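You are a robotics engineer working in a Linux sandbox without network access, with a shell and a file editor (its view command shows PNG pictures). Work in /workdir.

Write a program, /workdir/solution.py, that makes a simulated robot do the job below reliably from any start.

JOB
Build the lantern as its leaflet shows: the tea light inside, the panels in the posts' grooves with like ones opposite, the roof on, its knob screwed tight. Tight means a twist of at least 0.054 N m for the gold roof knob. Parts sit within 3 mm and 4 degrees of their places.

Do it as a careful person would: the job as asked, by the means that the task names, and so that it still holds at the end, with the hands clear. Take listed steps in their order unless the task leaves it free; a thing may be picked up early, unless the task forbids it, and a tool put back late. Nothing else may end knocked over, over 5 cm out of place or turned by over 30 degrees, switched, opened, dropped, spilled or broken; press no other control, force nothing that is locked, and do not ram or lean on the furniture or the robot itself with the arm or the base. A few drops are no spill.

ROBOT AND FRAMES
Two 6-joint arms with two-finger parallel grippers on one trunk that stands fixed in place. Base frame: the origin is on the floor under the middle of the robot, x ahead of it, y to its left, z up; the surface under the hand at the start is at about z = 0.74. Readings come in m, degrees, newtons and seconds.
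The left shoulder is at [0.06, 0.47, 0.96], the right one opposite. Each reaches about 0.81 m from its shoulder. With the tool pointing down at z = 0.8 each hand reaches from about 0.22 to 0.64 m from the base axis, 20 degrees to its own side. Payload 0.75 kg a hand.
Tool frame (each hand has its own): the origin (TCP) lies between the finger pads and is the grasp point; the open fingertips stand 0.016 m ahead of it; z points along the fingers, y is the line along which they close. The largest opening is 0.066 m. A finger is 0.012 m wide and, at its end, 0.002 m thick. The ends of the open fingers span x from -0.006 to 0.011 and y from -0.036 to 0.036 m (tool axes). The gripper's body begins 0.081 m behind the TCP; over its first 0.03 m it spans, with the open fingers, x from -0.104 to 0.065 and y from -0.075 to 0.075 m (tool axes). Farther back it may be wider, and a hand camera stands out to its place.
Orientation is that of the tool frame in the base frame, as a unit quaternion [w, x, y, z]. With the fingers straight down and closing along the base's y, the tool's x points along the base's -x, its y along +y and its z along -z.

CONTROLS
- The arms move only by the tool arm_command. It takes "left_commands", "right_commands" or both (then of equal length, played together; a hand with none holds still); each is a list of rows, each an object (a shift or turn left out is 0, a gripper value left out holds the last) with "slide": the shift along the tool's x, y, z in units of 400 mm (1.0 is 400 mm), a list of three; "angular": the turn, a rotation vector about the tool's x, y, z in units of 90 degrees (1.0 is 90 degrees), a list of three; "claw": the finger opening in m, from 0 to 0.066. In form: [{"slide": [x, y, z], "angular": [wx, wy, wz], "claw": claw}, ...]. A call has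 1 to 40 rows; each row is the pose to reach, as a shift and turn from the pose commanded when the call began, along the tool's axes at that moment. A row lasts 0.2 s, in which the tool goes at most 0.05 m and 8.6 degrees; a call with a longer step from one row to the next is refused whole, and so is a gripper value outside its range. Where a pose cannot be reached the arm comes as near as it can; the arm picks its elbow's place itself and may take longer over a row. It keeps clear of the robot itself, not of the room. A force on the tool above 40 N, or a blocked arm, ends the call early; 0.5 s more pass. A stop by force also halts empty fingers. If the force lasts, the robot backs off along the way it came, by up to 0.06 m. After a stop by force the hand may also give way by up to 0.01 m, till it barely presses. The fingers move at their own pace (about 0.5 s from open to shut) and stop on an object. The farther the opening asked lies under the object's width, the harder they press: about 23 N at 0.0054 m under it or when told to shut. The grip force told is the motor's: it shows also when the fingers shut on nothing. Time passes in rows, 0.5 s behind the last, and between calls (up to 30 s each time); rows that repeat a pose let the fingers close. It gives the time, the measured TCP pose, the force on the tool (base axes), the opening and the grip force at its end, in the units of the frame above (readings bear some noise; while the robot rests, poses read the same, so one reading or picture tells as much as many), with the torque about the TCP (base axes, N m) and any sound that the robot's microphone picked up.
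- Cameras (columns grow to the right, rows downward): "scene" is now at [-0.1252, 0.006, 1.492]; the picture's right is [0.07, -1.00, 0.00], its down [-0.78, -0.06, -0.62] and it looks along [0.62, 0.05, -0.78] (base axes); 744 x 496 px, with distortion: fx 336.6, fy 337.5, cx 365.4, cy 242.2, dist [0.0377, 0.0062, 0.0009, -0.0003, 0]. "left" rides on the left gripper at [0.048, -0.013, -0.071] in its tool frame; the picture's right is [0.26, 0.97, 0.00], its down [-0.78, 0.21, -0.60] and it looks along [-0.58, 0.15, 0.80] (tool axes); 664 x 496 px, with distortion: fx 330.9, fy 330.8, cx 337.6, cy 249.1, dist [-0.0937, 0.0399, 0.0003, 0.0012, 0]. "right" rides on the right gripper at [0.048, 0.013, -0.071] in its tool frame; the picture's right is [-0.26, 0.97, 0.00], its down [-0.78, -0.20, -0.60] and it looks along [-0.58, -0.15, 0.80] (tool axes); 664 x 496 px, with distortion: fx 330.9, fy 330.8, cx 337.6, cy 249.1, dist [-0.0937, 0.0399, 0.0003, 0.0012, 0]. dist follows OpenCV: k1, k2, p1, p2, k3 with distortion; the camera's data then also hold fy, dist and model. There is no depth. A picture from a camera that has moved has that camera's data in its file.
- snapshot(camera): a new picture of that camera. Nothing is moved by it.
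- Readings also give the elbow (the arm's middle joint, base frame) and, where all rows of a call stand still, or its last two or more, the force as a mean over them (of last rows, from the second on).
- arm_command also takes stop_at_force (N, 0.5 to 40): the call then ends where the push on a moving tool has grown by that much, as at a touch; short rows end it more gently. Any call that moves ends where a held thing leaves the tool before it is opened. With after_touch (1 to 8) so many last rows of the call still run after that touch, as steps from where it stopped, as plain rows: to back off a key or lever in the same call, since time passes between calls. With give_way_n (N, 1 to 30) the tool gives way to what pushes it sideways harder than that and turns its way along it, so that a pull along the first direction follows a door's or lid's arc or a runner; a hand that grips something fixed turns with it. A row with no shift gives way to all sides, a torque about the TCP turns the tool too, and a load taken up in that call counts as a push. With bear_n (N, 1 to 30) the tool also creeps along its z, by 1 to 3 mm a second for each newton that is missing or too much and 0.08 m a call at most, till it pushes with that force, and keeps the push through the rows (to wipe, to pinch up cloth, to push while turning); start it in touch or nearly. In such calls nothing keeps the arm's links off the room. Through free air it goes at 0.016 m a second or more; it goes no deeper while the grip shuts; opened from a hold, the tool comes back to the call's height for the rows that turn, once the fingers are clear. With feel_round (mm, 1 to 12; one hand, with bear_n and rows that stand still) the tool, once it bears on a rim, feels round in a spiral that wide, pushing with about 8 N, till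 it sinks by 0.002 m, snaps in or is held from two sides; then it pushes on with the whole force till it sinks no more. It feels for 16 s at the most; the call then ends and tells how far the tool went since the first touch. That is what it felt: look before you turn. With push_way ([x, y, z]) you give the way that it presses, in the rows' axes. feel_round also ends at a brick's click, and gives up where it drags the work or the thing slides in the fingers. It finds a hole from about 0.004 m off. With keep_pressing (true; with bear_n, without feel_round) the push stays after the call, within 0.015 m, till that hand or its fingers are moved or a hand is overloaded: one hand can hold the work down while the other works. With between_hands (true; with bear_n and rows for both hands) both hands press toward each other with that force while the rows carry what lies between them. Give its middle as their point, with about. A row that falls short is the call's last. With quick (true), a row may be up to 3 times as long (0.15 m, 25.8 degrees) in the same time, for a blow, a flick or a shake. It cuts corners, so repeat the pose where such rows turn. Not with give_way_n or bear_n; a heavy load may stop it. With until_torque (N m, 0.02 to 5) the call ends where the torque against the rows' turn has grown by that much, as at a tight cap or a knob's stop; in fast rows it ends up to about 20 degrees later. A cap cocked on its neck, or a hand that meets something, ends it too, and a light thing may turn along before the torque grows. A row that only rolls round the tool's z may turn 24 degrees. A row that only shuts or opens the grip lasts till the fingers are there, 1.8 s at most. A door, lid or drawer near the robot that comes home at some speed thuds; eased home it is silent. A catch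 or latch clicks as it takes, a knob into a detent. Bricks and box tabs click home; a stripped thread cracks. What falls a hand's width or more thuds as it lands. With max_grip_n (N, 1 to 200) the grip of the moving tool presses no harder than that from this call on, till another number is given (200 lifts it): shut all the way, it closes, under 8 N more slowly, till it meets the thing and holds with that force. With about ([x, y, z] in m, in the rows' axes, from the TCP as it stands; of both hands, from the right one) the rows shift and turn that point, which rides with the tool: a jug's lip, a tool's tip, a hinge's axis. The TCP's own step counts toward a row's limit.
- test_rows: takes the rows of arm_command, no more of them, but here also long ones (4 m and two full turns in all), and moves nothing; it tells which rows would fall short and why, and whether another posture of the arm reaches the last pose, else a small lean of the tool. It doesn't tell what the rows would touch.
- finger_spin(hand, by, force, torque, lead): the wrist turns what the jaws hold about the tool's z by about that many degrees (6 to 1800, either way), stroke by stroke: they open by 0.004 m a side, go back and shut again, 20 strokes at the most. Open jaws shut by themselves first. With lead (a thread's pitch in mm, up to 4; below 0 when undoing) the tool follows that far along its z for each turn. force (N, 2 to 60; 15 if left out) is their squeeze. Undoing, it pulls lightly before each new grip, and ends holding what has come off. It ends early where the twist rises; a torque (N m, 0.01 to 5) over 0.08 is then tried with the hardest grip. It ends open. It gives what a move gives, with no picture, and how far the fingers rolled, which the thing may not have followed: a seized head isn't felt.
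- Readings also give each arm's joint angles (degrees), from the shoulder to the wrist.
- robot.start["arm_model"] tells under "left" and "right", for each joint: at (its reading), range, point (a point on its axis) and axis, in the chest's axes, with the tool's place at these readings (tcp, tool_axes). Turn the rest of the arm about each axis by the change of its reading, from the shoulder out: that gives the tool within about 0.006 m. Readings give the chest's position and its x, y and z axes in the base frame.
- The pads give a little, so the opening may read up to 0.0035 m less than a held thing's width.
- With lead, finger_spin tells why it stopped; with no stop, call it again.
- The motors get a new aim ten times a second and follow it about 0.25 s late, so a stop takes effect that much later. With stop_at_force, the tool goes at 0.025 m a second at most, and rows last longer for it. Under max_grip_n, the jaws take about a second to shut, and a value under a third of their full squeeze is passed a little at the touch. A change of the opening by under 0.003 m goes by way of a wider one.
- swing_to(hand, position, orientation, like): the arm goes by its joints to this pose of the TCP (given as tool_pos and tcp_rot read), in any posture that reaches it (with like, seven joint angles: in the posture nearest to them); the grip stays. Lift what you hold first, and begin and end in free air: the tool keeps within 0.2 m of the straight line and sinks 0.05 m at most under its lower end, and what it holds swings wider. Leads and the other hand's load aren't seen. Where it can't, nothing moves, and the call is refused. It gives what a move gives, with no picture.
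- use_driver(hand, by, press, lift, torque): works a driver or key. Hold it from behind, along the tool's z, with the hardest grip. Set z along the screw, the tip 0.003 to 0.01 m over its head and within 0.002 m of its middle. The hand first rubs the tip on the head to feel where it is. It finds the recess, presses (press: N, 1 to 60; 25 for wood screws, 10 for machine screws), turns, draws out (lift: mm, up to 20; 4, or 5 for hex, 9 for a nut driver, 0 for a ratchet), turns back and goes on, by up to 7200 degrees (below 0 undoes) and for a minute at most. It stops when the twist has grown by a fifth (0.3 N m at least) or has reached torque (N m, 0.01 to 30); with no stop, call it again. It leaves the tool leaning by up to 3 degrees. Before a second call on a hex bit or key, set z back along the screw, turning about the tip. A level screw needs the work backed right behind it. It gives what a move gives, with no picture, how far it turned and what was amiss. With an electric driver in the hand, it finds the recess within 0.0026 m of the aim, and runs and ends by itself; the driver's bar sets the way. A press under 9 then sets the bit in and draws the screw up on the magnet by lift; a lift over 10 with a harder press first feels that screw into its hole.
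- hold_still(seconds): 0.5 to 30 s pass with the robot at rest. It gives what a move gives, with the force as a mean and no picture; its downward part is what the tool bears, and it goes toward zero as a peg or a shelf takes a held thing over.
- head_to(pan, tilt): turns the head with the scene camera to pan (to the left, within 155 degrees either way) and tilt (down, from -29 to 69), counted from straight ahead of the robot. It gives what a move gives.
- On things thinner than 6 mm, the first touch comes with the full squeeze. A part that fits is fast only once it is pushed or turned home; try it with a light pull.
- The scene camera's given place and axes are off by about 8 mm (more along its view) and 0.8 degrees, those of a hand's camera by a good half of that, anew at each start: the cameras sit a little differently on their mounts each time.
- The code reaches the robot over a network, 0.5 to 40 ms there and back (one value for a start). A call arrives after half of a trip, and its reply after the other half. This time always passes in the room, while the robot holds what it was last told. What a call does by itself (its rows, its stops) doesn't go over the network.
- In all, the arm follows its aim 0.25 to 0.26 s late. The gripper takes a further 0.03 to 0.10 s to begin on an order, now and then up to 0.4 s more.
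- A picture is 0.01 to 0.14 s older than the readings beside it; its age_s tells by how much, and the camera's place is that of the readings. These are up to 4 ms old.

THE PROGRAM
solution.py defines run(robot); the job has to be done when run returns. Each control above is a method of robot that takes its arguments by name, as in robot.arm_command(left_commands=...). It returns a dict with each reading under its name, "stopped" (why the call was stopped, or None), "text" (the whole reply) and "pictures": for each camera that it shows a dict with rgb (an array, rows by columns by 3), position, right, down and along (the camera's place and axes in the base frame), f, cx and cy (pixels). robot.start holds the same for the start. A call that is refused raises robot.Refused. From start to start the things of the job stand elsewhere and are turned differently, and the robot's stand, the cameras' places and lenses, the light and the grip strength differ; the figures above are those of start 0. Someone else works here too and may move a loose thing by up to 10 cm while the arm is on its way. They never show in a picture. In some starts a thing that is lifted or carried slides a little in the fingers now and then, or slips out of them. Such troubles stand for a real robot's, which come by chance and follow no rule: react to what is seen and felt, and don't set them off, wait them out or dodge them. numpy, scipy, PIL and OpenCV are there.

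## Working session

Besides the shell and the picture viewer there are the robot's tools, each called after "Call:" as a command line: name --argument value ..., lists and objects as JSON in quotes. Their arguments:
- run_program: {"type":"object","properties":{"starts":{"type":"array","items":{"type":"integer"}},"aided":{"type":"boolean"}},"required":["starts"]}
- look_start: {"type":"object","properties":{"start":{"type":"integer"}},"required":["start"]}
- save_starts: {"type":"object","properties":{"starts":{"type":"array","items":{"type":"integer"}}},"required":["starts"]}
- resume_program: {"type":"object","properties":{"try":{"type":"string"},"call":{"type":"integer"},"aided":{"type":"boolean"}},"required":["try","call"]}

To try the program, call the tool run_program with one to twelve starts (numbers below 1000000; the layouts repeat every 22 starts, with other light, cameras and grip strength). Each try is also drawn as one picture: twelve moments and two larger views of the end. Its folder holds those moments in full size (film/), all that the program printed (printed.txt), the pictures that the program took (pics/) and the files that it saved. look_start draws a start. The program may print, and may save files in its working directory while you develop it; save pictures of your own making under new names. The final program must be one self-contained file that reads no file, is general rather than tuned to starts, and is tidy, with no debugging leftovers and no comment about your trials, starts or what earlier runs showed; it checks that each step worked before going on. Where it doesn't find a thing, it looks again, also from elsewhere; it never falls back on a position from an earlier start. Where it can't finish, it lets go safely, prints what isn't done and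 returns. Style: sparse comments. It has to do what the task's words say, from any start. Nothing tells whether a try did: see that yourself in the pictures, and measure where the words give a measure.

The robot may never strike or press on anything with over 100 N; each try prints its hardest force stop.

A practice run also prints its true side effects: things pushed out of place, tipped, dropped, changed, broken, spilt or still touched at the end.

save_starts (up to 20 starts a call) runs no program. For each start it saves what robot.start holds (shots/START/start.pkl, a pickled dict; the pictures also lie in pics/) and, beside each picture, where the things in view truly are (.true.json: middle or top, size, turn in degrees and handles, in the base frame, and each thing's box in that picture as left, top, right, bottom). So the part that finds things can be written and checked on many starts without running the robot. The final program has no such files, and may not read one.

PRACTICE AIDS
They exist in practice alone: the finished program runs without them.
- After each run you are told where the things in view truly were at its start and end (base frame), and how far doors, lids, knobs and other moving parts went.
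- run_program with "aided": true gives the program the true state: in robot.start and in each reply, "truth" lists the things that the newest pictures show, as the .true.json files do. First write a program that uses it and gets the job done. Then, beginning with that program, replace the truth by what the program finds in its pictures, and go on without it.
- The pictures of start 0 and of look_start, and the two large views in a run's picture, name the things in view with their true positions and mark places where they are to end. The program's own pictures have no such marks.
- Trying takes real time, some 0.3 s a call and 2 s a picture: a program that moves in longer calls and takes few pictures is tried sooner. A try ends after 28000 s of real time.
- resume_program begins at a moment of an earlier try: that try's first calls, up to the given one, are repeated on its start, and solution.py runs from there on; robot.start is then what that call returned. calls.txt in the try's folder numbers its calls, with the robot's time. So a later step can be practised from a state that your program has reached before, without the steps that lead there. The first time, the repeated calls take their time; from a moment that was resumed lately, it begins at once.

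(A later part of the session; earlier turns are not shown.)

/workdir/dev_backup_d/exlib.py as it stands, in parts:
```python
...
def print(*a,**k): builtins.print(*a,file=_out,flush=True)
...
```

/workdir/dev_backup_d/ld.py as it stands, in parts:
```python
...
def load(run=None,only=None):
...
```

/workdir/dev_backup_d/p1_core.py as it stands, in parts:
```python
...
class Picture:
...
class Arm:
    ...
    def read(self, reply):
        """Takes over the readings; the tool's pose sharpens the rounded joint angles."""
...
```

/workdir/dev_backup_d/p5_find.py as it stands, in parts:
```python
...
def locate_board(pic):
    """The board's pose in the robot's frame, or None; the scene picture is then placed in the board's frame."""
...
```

View /tmp/m.png

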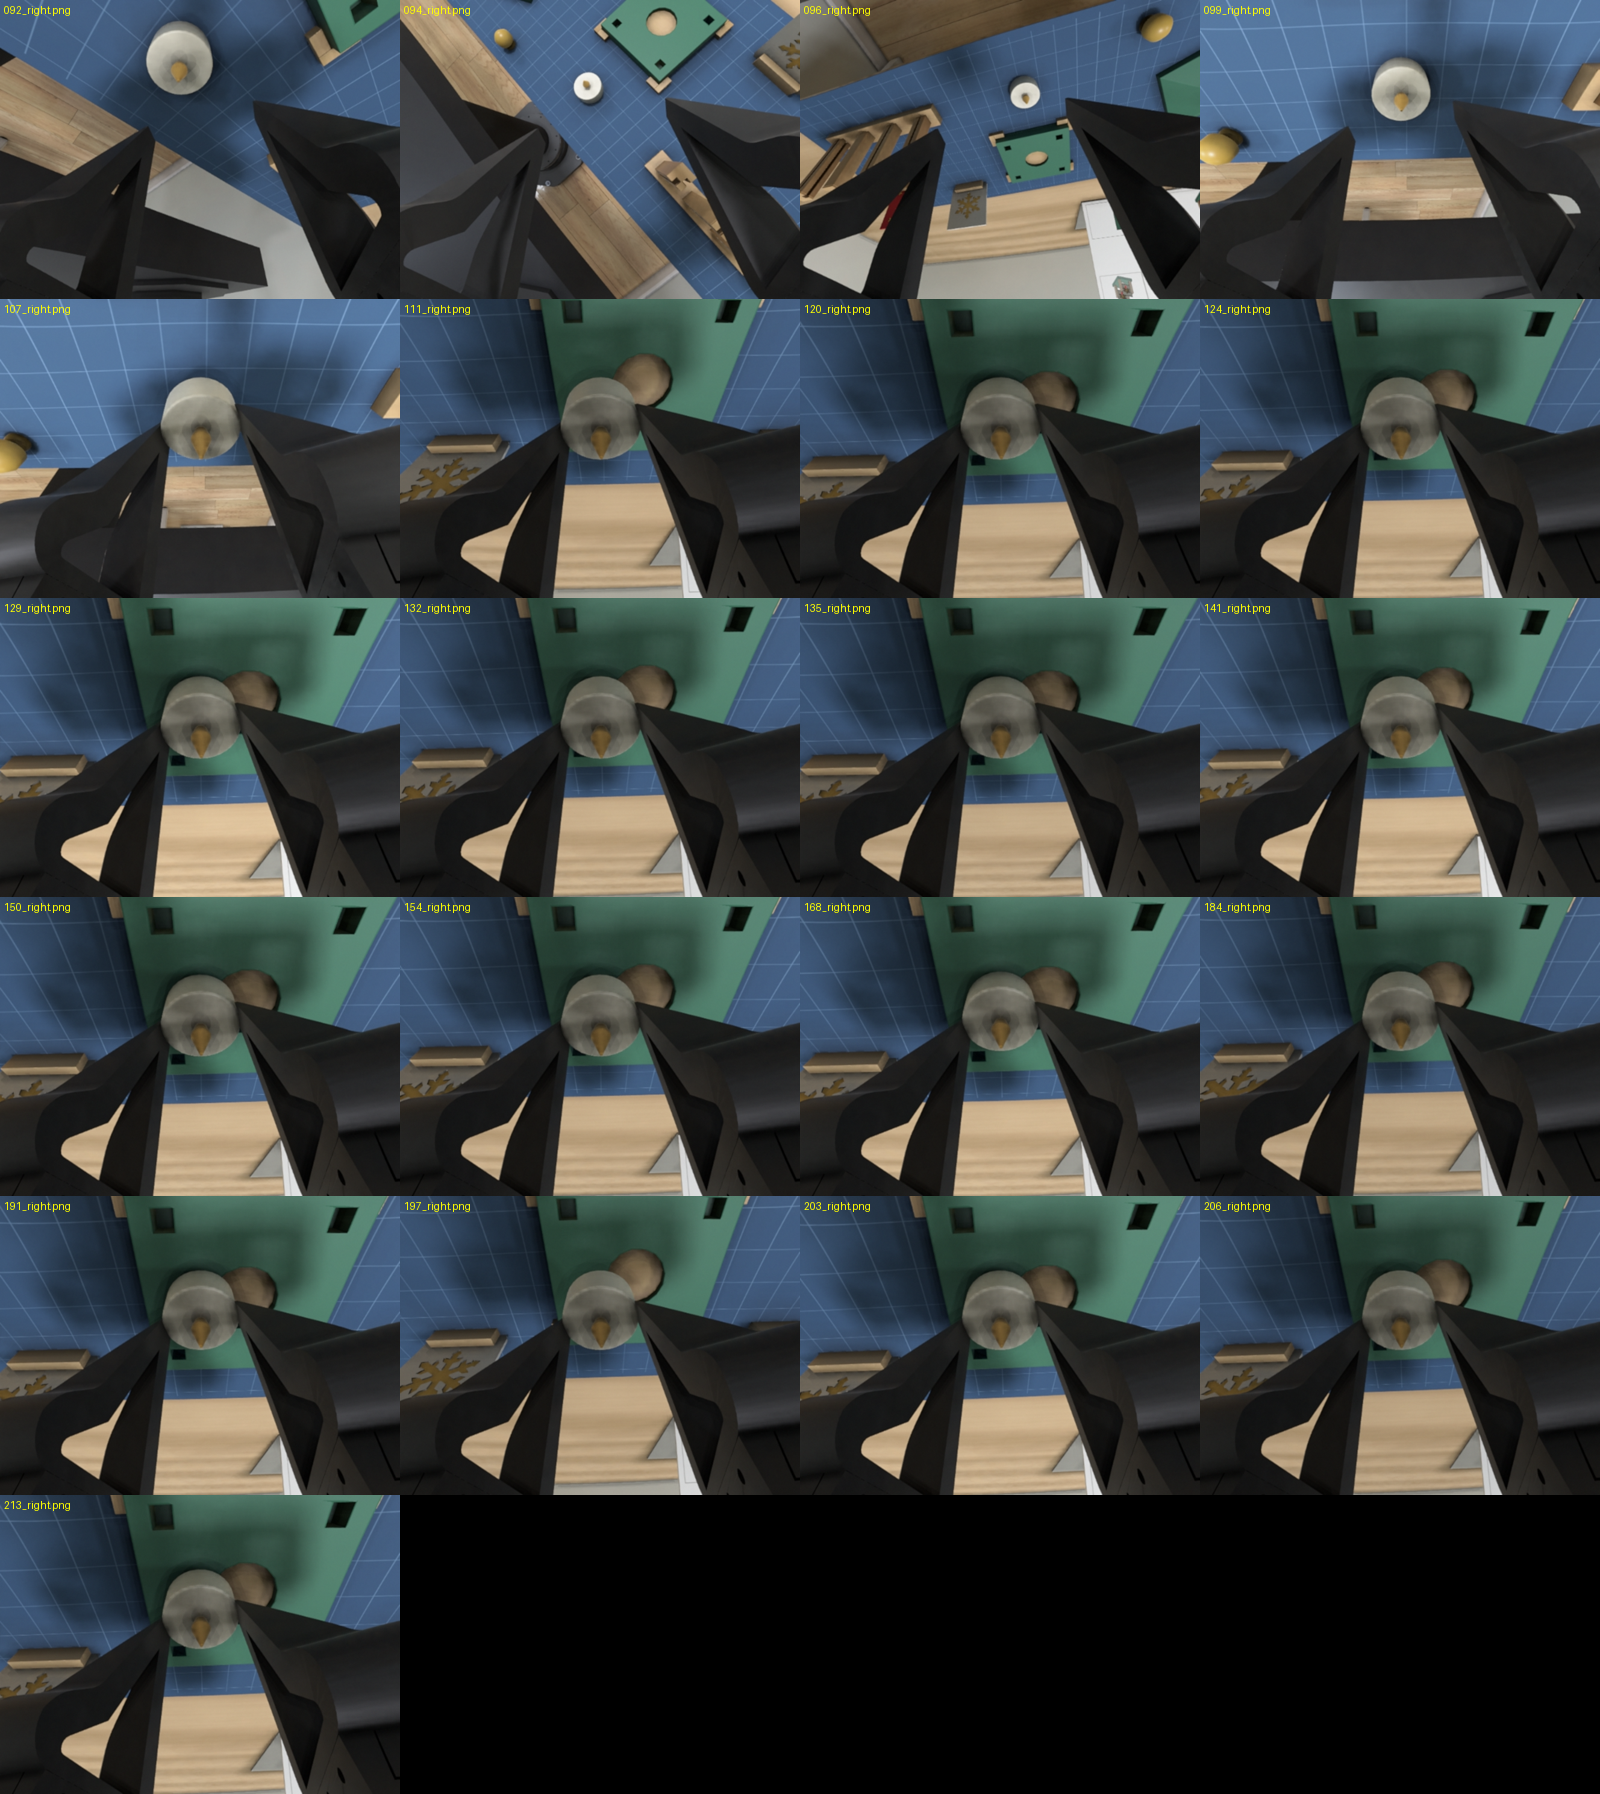

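```bash
cd /workdir; sed -n '/^def locate_by_grid/,/^class /p' dev/p1_core.py | head -120; grep -n "GRID\|CELL" dev/p*.py | head; sed -n 1,75p dev/p5_find.py
```

```text
def locate_by_grid(pic, sure):
    """The camera's pose from the board's grid, in the cell nearest to pic.T, and its information matrix."""
    uv, n = grid_marks(pic)
    if len(uv) < 150:
        return None
    ray, beside = pic.rays(uv), pic.rays(uv + n)
    plane = unit(np.cross(ray, pic.rays(uv + n[:, ::-1] * [-1, 1])))
    R, t = pic.T[:3, :3], pic.T[:3, 3]
    keep = unit(ray @ R.T)[:, 2] < -0.25
    ray, beside, plane = ray[keep], beside[keep], plane[keep]
    for scale in (0.12, 0.08, 0.05, 0.03, 0.02, 0.02, None)[6 if sure else 0:]:
        M = plane @ R.T
        along = np.abs(M[:, :2]).argmin(1)
        r = M[np.arange(len(M)), along]
        if scale:
            J = np.cross(M, np.eye(3)[along])
            Jw = J.T / (1 + (r / scale) ** 2) ** 2
            R = spin(-np.linalg.solve(Jw @ J + 0.05 * np.eye(3), Jw @ r)) @ R
    keep = np.abs(r) < 0.1
    ray, beside, k = ray[keep], beside[keep], 1 - along[keep]
    if len(k) < 120:
        return None
    i = np.arange(len(k))

    def level(rays):
        d = rays @ R.T
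        return d[:, :2] / -d[:, 2:]

    far = np.linalg.norm(level(ray) - 0.6 * np.median(level(ray), 0), axis=1)
    rank = far.argsort().argsort() / len(far)
    heights = t[2] + np.arange(-1, 1.01, 0.025) * (0.008 if sure else 0.04)
    waves = np.exp(2j * np.pi / GRID * np.outer(heights, level(ray)[i, k]) - (far / np.quantile(far, 0.45)) ** 2)
    waves = np.c_[waves[:, k == 0].sum(1), waves[:, k == 1].sum(1)]
    best = np.abs(waves).sum(1).argmax()
    t = np.r_[-np.angle(waves[best]) / 2 / np.pi * GRID, heights[best]]
    for share, scale in ((.25, 4), (.25, 2), (.4, 2), (.6, 2), (.8, 1.5), (1, 1.5), (1, 1), (1, .6), (1, .5), (1, .5)):
        d, u = ray @ R.T, level(ray)[i, k]
        per_metre = 1 / (t[2] * np.abs(level(beside)[i, k] - u))
        r = wrap(t[k] + t[2] * u, GRID) * per_metre
        slope = np.c_[np.eye(2)[k], u]
        J = np.c_[np.cross(d, slope) * (t[2] / -d[:, 2:]), slope] * per_metre[:, None]
        Jw = J.T * (rank <= share) / (1 + (r / scale) ** 2) ** 2
        step = -np.linalg.solve(Jw @ J + np.diag([1e3] * 3 + [1e4] * 3), Jw @ r)
        R, t = spin(step[:3]) @ R, t + step[3:]
    good = np.abs(r) < 1
    if good.mean() < 0.8 or min((good & (k == 0)).sum(), (good & (k == 1)).sum()) < 30:
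        return None
    t[:2] = pic.T[:2, 3] + wrap(t[:2] - pic.T[:2, 3], GRID)
    return pose(t, R), Jw @ J


def settle_cell(pic):
    """Shifts pic.T by whole grid cells until the board's outline and the green base lie where they belong."""
    blue, green = pic.on_level(pixels(pic.blue(), 3), 0)[:, :2], pixels(pic.green(), 3)
    if len(green) < 100:
        return False
    green = pic.on_level(green, BASE_TOP)[:, :2]
    cells = np.array(list(itertools.product(range(-2, 3), repeat=2))) * GRID

    def on_base(xy):
        return (np.abs(xy - NEST[:2]).max(1) < BASE_SIDE / 2).sum()

    scores = np.array([on_base(green + c) - on_base(blue + c)
                       - (np.abs(blue + c) > BOARD[:2] / 2 + 0.003).any(1).sum() for c in cells])
    pic.T = shifted(pic.T, np.r_[cells[scores.argmax()], 0])
    return scores.max() > 100


# ---------------------------------------------------------------- arms

UPPER_ARM, FOREARM, HAND = np.array([0.05955, 0, 0.3]), 0.3, 0.19974
LIMITS = np.array([[-170, 170], [-100, 68], [10, 172], [-170, 170], [-100, 121], [-171, 171]], float)
SAG = np.array([0, 0.186, 0.073, 0.45, 0.1, 0])
COMPLIANCE = np.array([0.33, 0.19, 0.2, 0.8, 0.28, 2.0])
BAND = np.array([0.19, 0.7, 0.45, 0.25, 0.28, 0.33])
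BAND_PER_LOAD = np.array([0, 0.065, 0, 0, 0, 0])
# base turn and shift, joint offsets, camera mount turn and shift, flex of shoulder and elbow, the board's last slide
CAL_SPREAD = np.r_[[0.015] * 6, 1.5, 1.0, 1.0, 3.0, 2.0, 3.0, [0.007] * 3, [0.004] * 3, 0.05, 0.15,
                   0.006, 0.006, 0.02, 0.01, 0.01, 0.0015]


class Arm:
dev/p1_core.py:14:GRID = 0.0254
dev/p1_core.py:235:    waves = np.exp(2j * np.pi / GRID * np.outer(heights, level(ray)[i, k]) - (far / np.quantile(far, 0.45)) ** 2)
dev/p1_core.py:238:    t = np.r_[-np.angle(waves[best]) / 2 / np.pi * GRID, heights[best]]
dev/p1_core.py:242:        r = wrap(t[k] + t[2] * u, GRID) * per_metre
dev/p1_core.py:251:    t[:2] = pic.T[:2, 3] + wrap(t[:2] - pic.T[:2, 3], GRID)
dev/p1_core.py:261:    cells = np.array(list(itertools.product(range(-2, 3), repeat=2))) * GRID


# ---------------------------------------------------------------- finding things

def locate_board(pic):
    """The board's pose in the robot's frame, or None; the scene picture is then placed in the board's frame."""
    value = pic.blue().astype(np.float32) - (likeness(pic.hue, HUES["wood"]) > 0.3)
    cell, best = 0.006, (0, None)
    grid = np.stack(np.meshgrid(np.arange(-0.45, 0.45, cell), np.arange(-0.85, 0.85, cell), 0, indexing="ij"), -1)[:, :, 0]
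    for yaw in range(-45, 46, 3):
        points = moved(upright([0.5, 0, TABLE_HEIGHT + BOARD[2]], yaw), grid)
        uv = pic.project(points)
        cover = cv2.blur(sample(value, uv) * pic.inside(uv), tuple(int(n) for n in BOARD[1::-1] / cell))
        cover[np.abs(points[..., 0] - 0.55) > 0.28] = 0
        if cover.max() > best[0]:
            best = cover.max(), upright(points[np.unravel_index(cover.argmax(), cover.shape)], yaw)
    if best[0] < 0.15:
        return None
    fit = Fit(PLATE_TOP, best[1], play((0.8, 0.8, 2), (10, 10, 6)), [pic])
    note("board", best[0], fit.support, fit.seen, fit.T[:3, 3], yaw_of(fit.T), tilt_of(fit.T))
    if fit.support < 0.3:
        return None
    pic.T = inv(fit.T) @ pic.told
    eye, way = pic.told[:3, 3], fit.T[:3, 3] - pic.told[:3, 3]
    return upright(eye + way * (best[1][2, 3] - eye[2]) / way[2], yaw_of(fit.T))


def silhouettes(pic, things):
    mask = np.zeros(pic.rgb.shape[:2], np.uint8)
    for shape, T in things:
        for solid in shape.solids:
            points = moved(T, solid)
            if ((points - pic.T[:3, 3]) @ pic.T[:3, 2]).min() > 0.02:
                cv2.fillConvexPoly(mask, cv2.convexHull(pic.project(points).round().astype(np.int32)), 1)
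    return cv2.dilate(mask, np.ones((3, 3), np.uint8)) > 0


def level_at(xy):
    return np.where((np.abs(xy) < BOARD[:2] / 2).all(-1), 0, -BOARD[2])


def likely_places(part, pics, things, count=4):
    """Places where the pictures agree on a patch of the part's colour and size."""
    colour, height, radius = part.patch
    xy = np.stack(np.meshgrid(np.arange(-0.28, 0.3, 0.003), np.arange(-0.48, 0.5, 0.003), indexing="ij"), -1)
    points = np.dstack([xy, level_at(xy) + height])
    total, weight = np.zeros(xy.shape[:2]), np.full(xy.shape[:2], 0.7)
    for pic in pics:
        free = ~pic.robot & ~silhouettes(pic, things)
        like = likeness(pic.hue, HUES[colour]) * free
        if colour == "white":
            like *= np.clip(pic.soft.min(2) / 45 - 1.5, 0, 1)
        sums = cv2.integral(np.dstack([like, free]).astype(np.float32), sdepth=cv2.CV_64F)
        depth = (points - pic.T[:3, 3]) @ pic.T[:3, 2]
        uv, r = pic.project(points) + 0.5, pic.K[0, 0] * radius / np.maximum(depth, 0.05)

        def within(scale):
            low, high = (np.clip(uv + s * scale * r[..., None], 0, free.shape[::-1]).round().astype(int) for s in (-1, 1))
            return sums[high[..., 1], high[..., 0]] - sums[low[..., 1], high[..., 0]] \
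                - sums[high[..., 1], low[..., 0]] + sums[low[..., 1], low[..., 0]]

        core, rim = within(0.65), within(1.6) - within(1.15)
        share = np.minimum(core[..., 1] / (1.3 * r) ** 2, 1) * np.minimum(rim[..., 1] / (1.5 * r) ** 2, 1) * (depth > 0.05)
        total += share * (core[..., 0] / (core[..., 1] + 1) - rim[..., 0] / (rim[..., 1] + 1))
        weight += share
    score, places = total / weight, []
    while len(places) < count and score.max() > 0.12:
        places.append(xy[np.unravel_index(score.argmax(), score.shape)])
        note("   place", part.name, places[-1] * 1e3, score.max())
        score[np.linalg.norm(xy - places[-1], axis=2) < 1.5 * radius] = 0
    return places


def resting_poses(part, xy):
    """Ways in which a loose part may stand at this place, each with the spread to allow for."""
```

View /workdir/runs/050_start248/pics/088_scene.png

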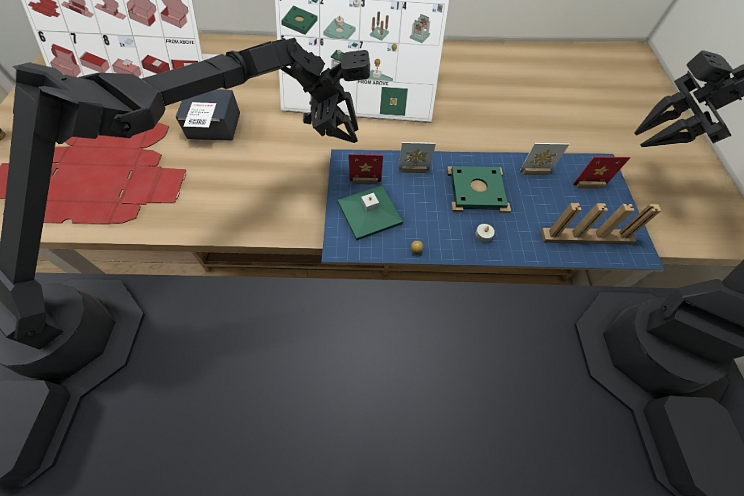

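```bash
cd /workdir; cat dev/t213.py | head -30; cat runs/050_start248/pics/088_scene.json; echo; sed -n 60,100p runs/050_start248/calls.txt | cut -c1-160; ls runs/050_start248
```

```text
exec(open('ld.py').read().split("if __name__")[0])
import json
P=load('046_start213',[80,81,82])
def tidy(run,n,ref):
    f=f'/workdir/runs/{run}/pics/{n:03d}_right'
    d=json.load(open(f+'.json')); d['rgb']=cv2.imread(f+'.png')[...,::-1]
    p=Picture(d); p.T=ref.T@inv(ref.told)@p.told
    r=locate_by_grid(p,True) or locate_by_grid(p,False); print(n,'grid',r is not None, 'cam',(r[0] if r else p.T)[:3,3]*1e3,'guess',p.T[:3,3]*1e3,'ref',ref.T[:3,3]*1e3)
    if r: p.T=r[0]
    return p
ims=[]
for n,k in ((487,81),(495,82)):
    p=tidy('045_start213',n,P[k])
    for z in (0.1115,0.1135,0.116,0.119):
        f=Fit(ROOF,pose(NEST+np.array([0,0,z])),play((1, 1, 1), (0.8, 0.8, 2.5)),[p]); print(' roof',z,show(f.T),f.support,f.score)
    f=Fit(ROOF,pose(NEST+np.array([0,0,0.116])),play((2,2,6), (3,3,3)),[p]); print(' roof wide',show(f.T),f.support,f.score)
    ims.append(overlay(ROOF,f.T,p,size=700))
    f=Fit(KNOB,pose(NEST+np.array([0,0,0.174])),play((1,1,0), (2,2,3)),[p]); print(' knob',show(f.T),f.support,f.score)
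sheet(ims,2)
{"position": [-0.1336, 0.0018, 1.482], "right": [0.025, -0.9997, 0.0], "down": [-0.8552, -0.0214, -0.5179], "along": [0.5177, 0.0129, -0.8555], "f": 377.4, "cx": 365.4, "cy": 242.2, "fy": 378.4, "dist": [0.0377, 0.0062, 0.0009, -0.0003, 0], "model": "radial", "age_s": 0.018}
60 119.8 s arm_command
61 122.8 s arm_command
62 125.7 s arm_command
63 128.6 s arm_command
64 131.5 s arm_command
65 133.0 s arm_command
66 134.3 s arm_command
67 135.3 s arm_command
68 137.4 s arm_command
69 139.5 s arm_command
70 139.5 s snapshot
71 144.2 s arm_command
72 152.0 s arm_command
73 152.0 s snapshot
74 154.4 s arm_command
75 154.4 s snapshot
76 159.3 s arm_command
77 159.3 s snapshot
78 165.6 s arm_command
79 165.6 s snapshot
80 166.8 s arm_command
81 167.5 s arm_command
82 168.6 s arm_command
83 169.3 s arm_command
84 170.5 s arm_command
85 171.9 s arm_command
86 173.2 s arm_command
87 173.2 s snapshot
88 181.9 s arm_command
89 182.6 s arm_command
90 182.7 s snapshot
91 183.5 s arm_command
92 184.6 s arm_command
93 185.3 s arm_command
94 186.4 s arm_command
95 187.2 s arm_command
96 188.3 s arm_command
97 189.0 s arm_command
98 190.1 s arm_command
99 190.2 s snapshot
100 191.6 s arm_command
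calls.txt
film
film.png
pics
printed.txt
solution.py
```

```bash
cd /workdir/dev; cat ld.py | head -40; cat > t248.py <<'E'
exec(open('ld.py').read().split("if __name__")[0])
import json,glob
def pic(f):
    d=json.load(open(f[:-4]+'.json')); d['rgb']=cv2.imread(f)[...,::-1].copy(); return Picture(d)
for run in sorted(glob.glob('/workdir/runs/050_start*')):
    print(run[-3:])
    for f in sorted(glob.glob(run+'/pics/*_scene.png')):
        print('  ',f[-13:],end=' '); b=locate_board(pic(f)); print('       ->',None if b is None else (b[:3,3]*1e3).round(1))
E
python3 t248.py
```

```text
import sys,glob,os
_src=''.join(open('/workdir/dev/'+f).read() for f in sorted(os.listdir('/workdir/dev')) if f[0]=='p' and f[1].isdigit() and f.endswith('.py'))+open('/workdir/dev/dbg.py').read()
open('/tmp/all_%d.py'%os.getpid(),'w').write(_src)
exec(compile(_src,'/tmp/all_%d.py'%os.getpid(),'exec'))
def rundir(run=None):
    if run is None: return sorted(glob.glob('/workdir/runs/*/'),key=os.path.getmtime)[-1]
    return sorted(glob.glob(f'/workdir/runs/{run}*/'))[-1]
def load(run=None,only=None):
    out={}
    for f in sorted(glob.glob(rundir(run)+'pic[0-9]*.pkl')):
        n=int(f[-7:-4])
        if only and n not in only: continue
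        d=pickle.load(open(f,'rb'))
        K=d['K']; p=Picture(dict(rgb=cv2.imdecode(d.pop('png'),1),f=K[0,0],fy=K[1,1],cx=K[0,2],cy=K[1,2],dist=d['dist'],right=[1,0,0],down=[0,1,0],along=[0,0,1],position=[0,0,0]))
        vars(p).update(d); p.number=n; out[n]=p
    return out
def sheet(ims,cols=3,sc=1,out='/tmp/m.png',rot=False,labels=None):
    o=[]
    for i,im in enumerate(ims):
        lab=labels[i] if labels else str(getattr(im,'number',''))
        im=getattr(im,'rgb',im)
        if rot: im=im[::-1,::-1]
        im=cv2.resize(im,None,fx=sc,fy=sc,interpolation=cv2.INTER_CUBIC if sc>1 else cv2.INTER_AREA)
        cv2.putText(im,lab,(4,14),0,0.5,(255,255,0),1); o.append(im)
    H=max(i.shape[0] for i in o);W=max(i.shape[1] for i in o)
    o=[np.pad(i,((0,H-i.shape[0]),(0,W-i.shape[1]),(0,0))) for i in o]
    while len(o)%cols: o.append(np.zeros_like(o[0]))
    cv2.imwrite(out,np.vstack([np.hstack(o[i:i+cols]) for i in range(0,len(o),cols)])[...,::-1])
def ortho(p,T,u0,u1,v0,v1,res,gamma=1):
    """view of the plane z=0 of frame T; u right, v up"""
    U,V=np.meshgrid(np.arange(u0,u1,res)+res/2,np.arange(v1,v0,-res)-res/2)
    uv=p.project(moved(T,np.stack([U,V,0*U],-1))).astype(np.float32)
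    im=cv2.remap(p.rgb,uv[...,0],uv[...,1],cv2.INTER_CUBIC)
    return (255*(im/255.)**gamma).astype(np.uint8)
def ticks(im,u0,u1,v0,v1,res,st):
    im=im.copy()
    for u in np.arange(math.ceil(u0/st)*st,u1,st):
        x=int(round((u-u0)/res)); im[::4,x:x+1]=(0,255,255); cv2.putText(im,'%g'%round(u*1e3,1),(x+1,im.shape[0]-3),0,0.35,(255,255,0),1)
    for v in np.arange(math.ceil(v0/st)*st,v1,st):
        y=int(round((v1-v)/res)); im[y:y+1,::4]=(0,255,255); cv2.putText(im,'%g'%round(v*1e3,1),(1,y-1),0,0.35,(255,255,0),1)
244
   000_scene.png board 0.534 0.564 380.418 [ 0.46 -0.03  0.75] 0.37 0.243
       -> [455.9 -26.9 752. ]
   004_scene.png board 0.54 0.56 400.175 [ 0.46 -0.03  0.75] 0.347 0.3
       -> [455.9 -26.6 752. ]
   085_scene.png board 0.556 0.674 286.47 [ 0.4  -0.25  0.75] 0.342 0.337
       -> [ 396.3 -245.3  752. ]
   548_scene.png board 0.705 0.686 405.158 [ 0.45 -0.05  0.75] 0.607 0.298
       -> [445.4 -45.7 752. ]
245
   000_scene.png board 0.523 0.61 380.748 [ 0.47 -0.04  0.75] -0.495 0.551
       -> [461.8 -36.8 752. ]
   004_scene.png board 0.526 0.604 406.313 [ 0.47 -0.04  0.75] -0.488 0.53
       -> [461.8 -36.7 752. ]
   088_scene.png board 0.544 0.653 425.726 [ 0.41 -0.25  0.75] -0.634 0.605
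       -> [ 408.1 -250.9  752. ]
   759_scene.png board 0.713 0.687 410.94 [ 0.46 -0.07  0.75] -0.078 0.585
       -> [452.8 -65.6 752. ]
246
   000_scene.png board 0.466 0.519 287.686 [0.55 0.03 0.74] 0.125 0.582
       -> [539.4  26.2 752. ]
   004_scene.png board 0.506 0.542 317.852 [0.55 0.03 0.74] 0.162 0.634
       -> [539.5  26.3 752. ]
   085_scene.png board 0.497 0.57 341.04 [ 0.47 -0.27  0.74] 0.585 0.613
       -> [ 464.5 -265.9  752. ]
   593_scene.png board 0.668 0.678 319.678 [ 0.54 -0.    0.74] 0.191 0.675
       -> [531.1  -3.4 752. ]
247
   000_scene.png board 0.547 0.565 370.635 [ 0.46 -0.02  0.75] 0.552 0.457
       -> [457.7 -17.3 752. ]
   004_scene.png board 0.547 0.566 380.893 [ 0.46 -0.02  0.75] 0.569 0.42
       -> [457.7 -17.2 752. ]
   061_scene.png board 0.565 0.664 289.909 [ 0.39 -0.24  0.75] 0.891 0.426
       -> [ 390.7 -235.6  752. ]
   617_scene.png board 0.723 0.684 382.966 [ 0.45 -0.04  0.75] 0.924 0.454
       -> [451.7 -36.7 752. ]
248
   000_scene.png board 0.51 0.581 394.093 [ 0.49 -0.01  0.77] 0.172 0.625
       -> [506.8  -9.5 752. ]
   004_scene.png board 0.542 0.509 431.044 [0.5  0.   0.75] -0.168 1.445
       -> [505.9   0.2 752. ]
   088_scene.png board 0.545 0.645 442.086 [ 0.41 -0.25  0.77] 0.395 0.548
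       -> [ 425.3 -256.9  752. ]
   713_scene.png board 0.553 0.643 441.977 [ 0.42 -0.25  0.77] 0.324 0.548
       -> [ 425.8 -257.2  752. ]
   728_scene.png board 0.553 0.643 441.95 [ 0.42 -0.25  0.77] 0.264 0.522
       -> [ 426.1 -257.5  752. ]
   742_scene.png board 0.553 0.641 447.899 [ 0.42 -0.25  0.77] 0.228 0.539
       -> [ 426.5 -257.6  752. ]
249
   000_scene.png board 0.533 0.582 396.227 [0.44 0.08 0.75] 0.07 0.672
       -> [434.7  75.3 752. ]
   004_scene.png board 0.538 0.567 435.853 [0.44 0.08 0.75] 0.047 0.691
       -> [434.7  75.4 752. ]
   084_scene.png board 0.528 0.619 318.588 [ 0.38 -0.24  0.75] -0.048 0.64
       -> [ 372.6 -240.9  752. ]
   558_scene.png board 0.706 0.696 438.884 [0.43 0.06 0.75] -0.038 0.663
       -> [426.1  55.  752. ]
250
   000_scene.png board 0.517 0.544 384.262 [0.48 0.03 0.76] 0.26 0.625
       -> [490.3  35.  752. ]
   004_scene.png board 0.552 0.549 413.811 [0.48 0.03 0.76] 0.277 0.656
       -> [490.3  34.8 752. ]
   089_scene.png board 0.553 0.632 417.605 [ 0.41 -0.25  0.76] 0.2 0.571
       -> [ 413.1 -249.2  752. ]
   592_scene.png board 0.73 0.684 414.342 [0.48 0.02 0.76] 0.537 0.658
       -> [485.4  20.5 752. ]
251
   000_scene.png board 0.531 0.562 395.02 [0.45 0.08 0.75] 0.535 0.496
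       -> [449.4  82.2 752. ]
   004_scene.png board 0.549 0.57 417.559 [0.45 0.08 0.75] 0.502 0.484
       -> [449.4  82.4 752. ]
   057_scene.png board 0.551 0.622 422.051 [ 0.39 -0.24  0.75] 0.358 0.488
       -> [ 393.2 -238.9  752. ]
   541_scene.png board 0.721 0.689 420.015 [0.44 0.07 0.75] 0.61 0.491
       -> [441.8  65.4 752. ]
252
   000_scene.png board 0.538 0.579 408.995 [ 0.55 -0.05  0.76] -0.399 0.517
       -> [553.7 -48.2 752. ]
   003_scene.png board 0.538 0.579 408.991 [ 0.55 -0.05  0.76] -0.395 0.517
       -> [553.7 -48.2 752. ]
   079_scene.png board 0.546 0.587 425.992 [ 0.47 -0.05  0.76] -0.338 0.554
       -> [474.4 -47.1 752. ]
   141_scene.png board 0.535 0.603 424.44 [ 0.47 -0.3   0.76] -0.27 0.537
       -> [ 476.2 -308.4  752. ]
   652_scene.png board 0.721 0.681 411.588 [ 0.54 -0.06  0.76] -0.485 0.467
       -> [546.  -64.6 752. ]
253
   000_scene.png board 0.531 0.62 347.827 [0.39 0.03 0.75] 0.391 0.686
       -> [385.9  27.8 752. ]
   004_scene.png board 0.54 0.618 364.433 [0.39 0.03 0.75] 0.385 0.68
       -> [386.   27.9 752. ]
   060_scene.png board 0.526 0.726 235.673 [ 0.38 -0.24  0.75] 0.162 0.745
       -> [ 374.1 -236.6  752. ]
   511_scene.png board 0.715 0.684 367.301 [0.38 0.01 0.75] 0.595 0.687
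       -> [379.8  10.5 752. ]
254
   000_scene.png board 0.46 0.535 327.626 [ 0.51 -0.13  0.75] -0.092 0.279
       -> [ 515.4 -129.7  752. ]
   004_scene.png board 0.532 0.547 377.643 [ 0.51 -0.13  0.75] -0.119 0.295
       -> [ 515.5 -129.5  752. ]
   060_scene.png board 0.54 0.562 407.423 [ 0.44 -0.26  0.75] -0.153 0.309
       -> [ 437.2 -262.9  752. ]
   544_scene.png board 0.716 0.68 380.842 [ 0.5  -0.15  0.75] 0.209 0.321
       -> [ 506. -146.  752.]
255
   000_scene.png board 0.506 0.571 399.027 [ 0.5  -0.08  0.74] -0.317 0.43
       -> [484.6 -77.5 752. ]
   004_scene.png board 0.507 0.555 419.885 [ 0.5  -0.08  0.74] -0.281 0.483
       -> [484.8 -77.7 752. ]
   056_scene.png board 0.515 0.57 431.308 [ 0.42 -0.26  0.74] -0.218 0.552
       -> [ 408.8 -260.2  752. ]
   503_scene.png board 0.664 0.685 420.995 [ 0.49 -0.1   0.74] -0.3 0.541
       -> [476.5 -95.9 752. ]
```

```bash
cd /workdir; ls runs/049_start230 | head -8; ls runs/04[89]*/pic0*.pkl | wc -l; ls shots | wc -l; ls shots/* | head; sed -n '/^class Picture/,/^def grid_marks/p' dev/p1_core.py; sed -n '/^class Fit/,/^def merit/p' dev/p2_parts.py; grep -n "def merit" -A12 dev/p*.py; grep -n "def evidence" -A5 dev/p*.py; cat dev/dbg.py | head -60
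```

```text
calls.txt
film.png
out.txt
pic001.pkl
pic002.pkl
pic003.pkl
pic004.pkl
pic005.pkl
2293
84
shots/0:
pics
start.pkl

shots/1:
pics
start.pkl

shots/10:
pics
class Picture:
    def __init__(self, data, T=None):
        self.rgb = np.ascontiguousarray(data["rgb"][..., :3])
        self.K = np.array([[data["f"], 0, data["cx"]], [0, data.get("fy", data["f"]), data["cy"]], [0, 0, 1.0]])
        self.dist = np.array(data.get("dist", np.zeros(5)), float)
        u, _, vt = np.linalg.svd(np.array([data["right"], data["down"], data["along"]], float).T)
        self.told = pose(data["position"], u @ vt)
        self.T = self.told if T is None else T
        self.soft = cv2.GaussianBlur(self.rgb.astype(np.float32), (0, 0), 0.7)
        r, g, b = np.moveaxis(np.log(self.soft + 6), -1, 0)
        self.hue = np.dstack([r - g, b - g])
        # the board, by far the bluest thing in the room, sets the white balance
        blueness = (b - r) * (g > 3.9)
        level = np.quantile(blueness, 0.995)
        if level > 0.35:
            for _ in range(3):
                board = np.abs(blueness - level) < 0.15
                level = np.median(blueness[board])
            self.hue += np.float32(HUES["blue"][:2]) - np.median(self.hue[board], 0)
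        dark = (self.soft.max(2) < 74) & (np.abs(self.hue).max(2) < 0.17)
        dark = cv2.morphologyEx(dark.astype(np.uint8), cv2.MORPH_OPEN, np.ones((5, 5), np.uint8))
        self.robot = cv2.dilate(dark, np.ones((5, 5), np.uint8)) > 0

    def project(self, points):
        X = (np.asarray(points) - self.T[:3, 3]) @ self.T[:3, :3]
        x, y = np.moveaxis(X[..., :2] / np.maximum(X[..., 2:], 1e-4), -1, 0)
        k1, k2, p1, p2 = self.dist[:4]
        r2 = np.minimum(x * x + y * y, 4.0)
        k = 1 + k1 * r2 + k2 * r2 * r2
        return np.stack([self.K[0, 0] * (x * k + 2 * p1 * x * y + p2 * (r2 + 2 * x * x)) + self.K[0, 2],
                         self.K[1, 1] * (y * k + 2 * p2 * x * y + p1 * (r2 + 2 * y * y)) + self.K[1, 2]], -1)

    def rays(self, uv):
        """Directions in the camera's own axes."""
        uv = np.asarray(uv, float).reshape(-1, 1, 2)
        n = cv2.undistortPointsIter(uv, self.K, self.dist, None, None, (3, 12, 1e-7)).reshape(-1, 2)
        return np.c_[n, np.ones(len(n))]

    def on_level(self, uv, z):
        d = self.rays(uv) @ self.T[:3, :3].T
        return self.T[:3, 3] + d * ((z - self.T[2, 3]) / np.minimum(d[:, 2:], -1e-3))

    def inside(self, uv, margin=0):
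        h, w = self.rgb.shape[:2]
        return (uv[..., 0] >= margin) & (uv[..., 0] <= w - 1 - margin) & \
               (uv[..., 1] >= margin) & (uv[..., 1] <= h - 1 - margin)

    def blue(self):
        r, b = np.moveaxis(self.hue, -1, 0)
        return (b - r > 0.3) & (b > 0.13) & (self.soft[..., 2] > 30)

    def green(self):
        r, b = np.moveaxis(self.hue, -1, 0)
        return (r < -0.24) & (b < -0.03) & (self.soft[..., 1] > 22)


def likeness(hue, like):
    """How nearly these hues are of the given kind, from 0 to 1."""
    like = np.asarray(like)
    return 1 / (1 + (((hue - like[..., :2]) ** 2).sum(-1) / like[..., 2] ** 2 / 2) ** 2)


def sample(image, uv):
    uv = uv.astype(np.float32)
    return cv2.remap(image, uv[..., 0], uv[..., 1], cv2.INTER_LINEAR, borderMode=cv2.BORDER_REPLICATE)


def pixels(mask, step=1):
    v, u = np.nonzero(mask[::step, ::step])
    return np.c_[u, v] * float(step)


def grid_marks(pic):
class Fit:
    """The pose of a shape that best explains some pictures, given a guess and its spread.

    The spread's columns are the turns and shifts, in the shape's own axes, that are to be expected."""

    def __init__(self, shape, guess, spread, pics, others=()):
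        self.T, self.support, self.seen, self.score = guess, 0.0, 0.0, 0.0
        self.spread = spread
        n, rng = spread.shape[1], np.random.default_rng(0)
        x, wide = np.zeros(n), 1.0
        for stage in range(4):
            views = [e for e in (Edges(shape, self.T, pic, others) for pic in pics) if len(e.uv)]
            if not views:
                return
            R = self.T[:3, :3]
            J = np.vstack([np.c_[np.cross(e.points - self.T[:3, 3], e.shift) @ R, e.shift @ R] for e in views]) @ spread
            reach = np.quantile(np.linalg.norm(J, axis=1), 0.8) * wide
            for e in views:
                e.search(int(np.clip(3 * reach + 3, 4, 60)))
            offsets, strengths, weight, free = (np.concatenate([getattr(e, k) for e in views])
                                                for k in ("offsets", "strengths", "weight", "open"))
            move = np.zeros(n)
            while reach > 0.7:
                move = self.best_draw(J, offsets, strengths * weight[:, None], x, move + wide * rng.normal(size=(700, n)),
                                      max(1.0, reach / 3))
                wide, reach = wide * 0.55, reach * 0.55
                if stage < 2 and reach > 2 and np.abs(J @ move).max() > 12:
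                    break
            for blur in (1.3, 1.0, 0.8, 0.8):
                miss = offsets - (J @ move)[:, None]
                share = strengths * np.exp(-0.5 * (miss / blur) ** 2)
                share *= weight[:, None] / (share.sum(1, keepdims=True) + 0.15)
                information = (J.T * share.sum(1)) @ J + np.eye(n)
                move = move + np.linalg.solve(information, J.T @ (share * miss).sum(1) - x - move)
            x += move
            self.T = guess @ twist(spread @ x)
            if stage and reach <= 0.7 and np.abs(J @ move).max() < 1:
                break
        match = np.minimum(1, 2 * (strengths * np.exp(-0.5 * (offsets - (J @ move)[:, None]) ** 2)).max(1))
        self.seen = (weight * free).sum()
        self.score = (weight * match).sum()
        self.support = self.score / max(self.seen, 8)

    @staticmethod
    def best_draw(J, offsets, strengths, x, draws, blur):
        d = np.arange(-130, 131) / 2
        table = (strengths[..., None] * np.exp(-0.5 * ((offsets[..., None] - d) / blur) ** 2)).max(1)
        draws[0] = draws.mean(0)
        where = np.clip(2 * J @ draws.T + 130.5, 0, 260).astype(int)
        return draws[(np.take_along_axis(table, where, 1).sum(0) - 0.5 * ((x + draws) ** 2).sum(1)).argmax()]


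def play(turn=(0, 0, 0), shift=(0, 0, 0), pivot=(0, 0, 0)):
    """A spread: turns (degrees) about a pivot and shifts (mm) along the shape's axes."""
    spread = np.diag(np.r_[np.radians(turn), np.array(shift) / 1e3])
    spread[3:, :3] = np.cross(pivot, spread[:3, :3].T).T
    return spread[:, spread.any(0)]
dev/p5_find.py:96:def merit(fit):
dev/p5_find.py-97-    return fit.support * min(1.0, fit.seen / 30) ** 0.5
dev/p5_find.py-98-
dev/p5_find.py-99-
dev/p5_find.py-100-def evidence(fit):
dev/p5_find.py-101-    return fit.score - 0.55 * fit.seen
dev/p5_find.py-102-
dev/p5_find.py-103-
dev/p5_find.py-104-def search(part, pics, things, most=0.4):
dev/p5_find.py-105-    """The best fit of a loose part to the pictures, wherever it lies, or None."""
dev/p5_find.py-106-    best = None
dev/p5_find.py-107-    for xy in likely_places(part, pics, things) if part.patch else ():
dev/p5_find.py-108-        poses = list(resting_poses(part, xy))
dev/p5_find.py:100:def evidence(fit):
dev/p5_find.py-101-    return fit.score - 0.55 * fit.seen
dev/p5_find.py-102-
dev/p5_find.py-103-
dev/p5_find.py-104-def search(part, pics, things, most=0.4):
dev/p5_find.py-105-    """The best fit of a loose part to the pictures, wherever it lies, or None."""


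import os, pickle
np.set_printoptions(precision=2, suppress=True, linewidth=220)
_out = open('out.txt', 'w') if 'runs' in os.getcwd() else None
_n = [0]; _truth = {}
U6 = np.array([57.3] * 3 + [1e3] * 3)
def show(T): return np.r_[T[:3, 3] * 1e3, yaw_of(T), tilt_of(T)]
def note(*a):
    print(*[round(float(x), 3) if isinstance(x, (float, np.floating)) else x for x in a], file=_out, flush=True)
def keep(pic, arm, reply):
    if _out is None: return
    _n[0] += 1
    d = {k: v for k, v in vars(pic).items() if k in ('K', 'dist', 'T', 'told', 'placed')}
    d['png'] = cv2.imencode('.png', pic.rgb)[1]; d['truth'] = reply.get('truth'); d['name'] = 'scene'
    if arm: d.update(name=arm.name, q=arm.q, cal=arm.cal, mount=arm.mount(), tool=arm.tool(), width=arm.width)
    pic.number = _n[0]; pic.truth = d['truth']
    note('  pic', _n[0])
    with open('pic%03d.pkl' % _n[0], 'wb') as f: pickle.dump(d, f)
    if d['truth'] and arm and _B: tell(d['truth'])
_B = []
def hear(reply):
    extra = [l for l in reply["text"].split("\n") if l and not l.startswith(("left_", "right_", "chest", "head", "time_s")) and "joints allow a turn" not in l]
    if extra and extra != _truth.get('extra'): note("  HEAR", reply['time_s'], reply["stopped"], extra)
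    _truth['extra'] = extra
def tell(truth):
    b = _B[0]; base = [t for t in truth if t['name'] == 'lantern base']
    if base: _truth['base'] = base[0]
    if 'base' not in _truth: return
    B = upright(np.array(_truth['base']['centre']) - [0, 0, 0.009], _truth['base']['yaw'] + 90); s = ''
    for t in truth:
        p = moved(inv(B), t['centre']) * 1e3
        if np.abs(p[:2]).max() < 70 and any(n in t['name'] for n in ('light', 'post', 'panel', 'roof', 'knob')):
            line = '%s(%.0f %.0f z%.0f y%.0f t%.0f) ' % (t['name'].split()[-1], p[0], p[1], (t['foot_top_z'][0] - 0.752) * 1e3, t['yaw'] - _truth['base']['yaw'] - 90, t['tilt'])
            if line not in _truth.setdefault('seen', set()): s += line; _truth['seen'].add(line)
    if s: note('    TRUE', s)
class Counted:
    def __init__(s, robot, n=0): s.r, s.n, s.start, s.Refused = robot, n, robot.start, robot.Refused
    def __getattr__(s, k):
        def call(**a):
            s.n += 1; return getattr(s.r, k)(**a)
        return call
def shapes(): return [POST, LIGHT, ROOF, KNOB, *PANELS.values()]
def save(b, tag):
    d = {k: v for k, v in vars(b).items() if k not in ('robot', 'pictures', 'reply', 'mishaps')}
    class P(pickle.Pickler):
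        def persistent_id(s, o): return shapes().index(o) if isinstance(o, Shape) else None
        def reducer_override(s, o): return (globals_new, (type(o).__name__,), vars(o)) if isinstance(o, (Arm, Part)) and 0 else NotImplemented
    flat = dict(d); arms = [vars(a) for a in b.arms]; parts = [vars(p) for p in b.parts]
    for k in ('left', 'right', 'arms', 'arm', 'light', 'posts', 'panels', 'roof', 'knob', 'parts', 'loose'): flat.pop(k, None)
    flat['held'] = b.parts.index(b.held) if b.held else None
    with open('state_%s.pkl' % tag, 'wb') as f: P(f).dump((flat, arms, parts, b.robot.n, dict(_truth), b.robot.start['arm_model'] if 'arm_model' in b.robot.start else None))
    note('=== state', tag, 'call', b.robot.n, 't', b.reply['time_s'])
def restore(robot, path):
    class U(pickle.Unpickler):
        def persistent_load(s, i): return shapes()[i]
    flat, arms, parts, n, tr, _ = U(open(path, 'rb')).load()
    b = Builder.__new__(Builder); vars(b).update(flat); b.robot = Counted(robot, n); b.reply = robot.start; b.mishaps = (Trouble, robot.Refused, np.linalg.LinAlgError)
    b.left, b.right = b.arms = [Arm.__new__(Arm) for _ in arms]
    for a, v in zip(b.arms, arms): a.push = np.zeros(3); vars(a).update(v); a.cal = np.r_[a.cal, np.zeros(len(CAL_SPREAD) - len(a.cal))]
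```

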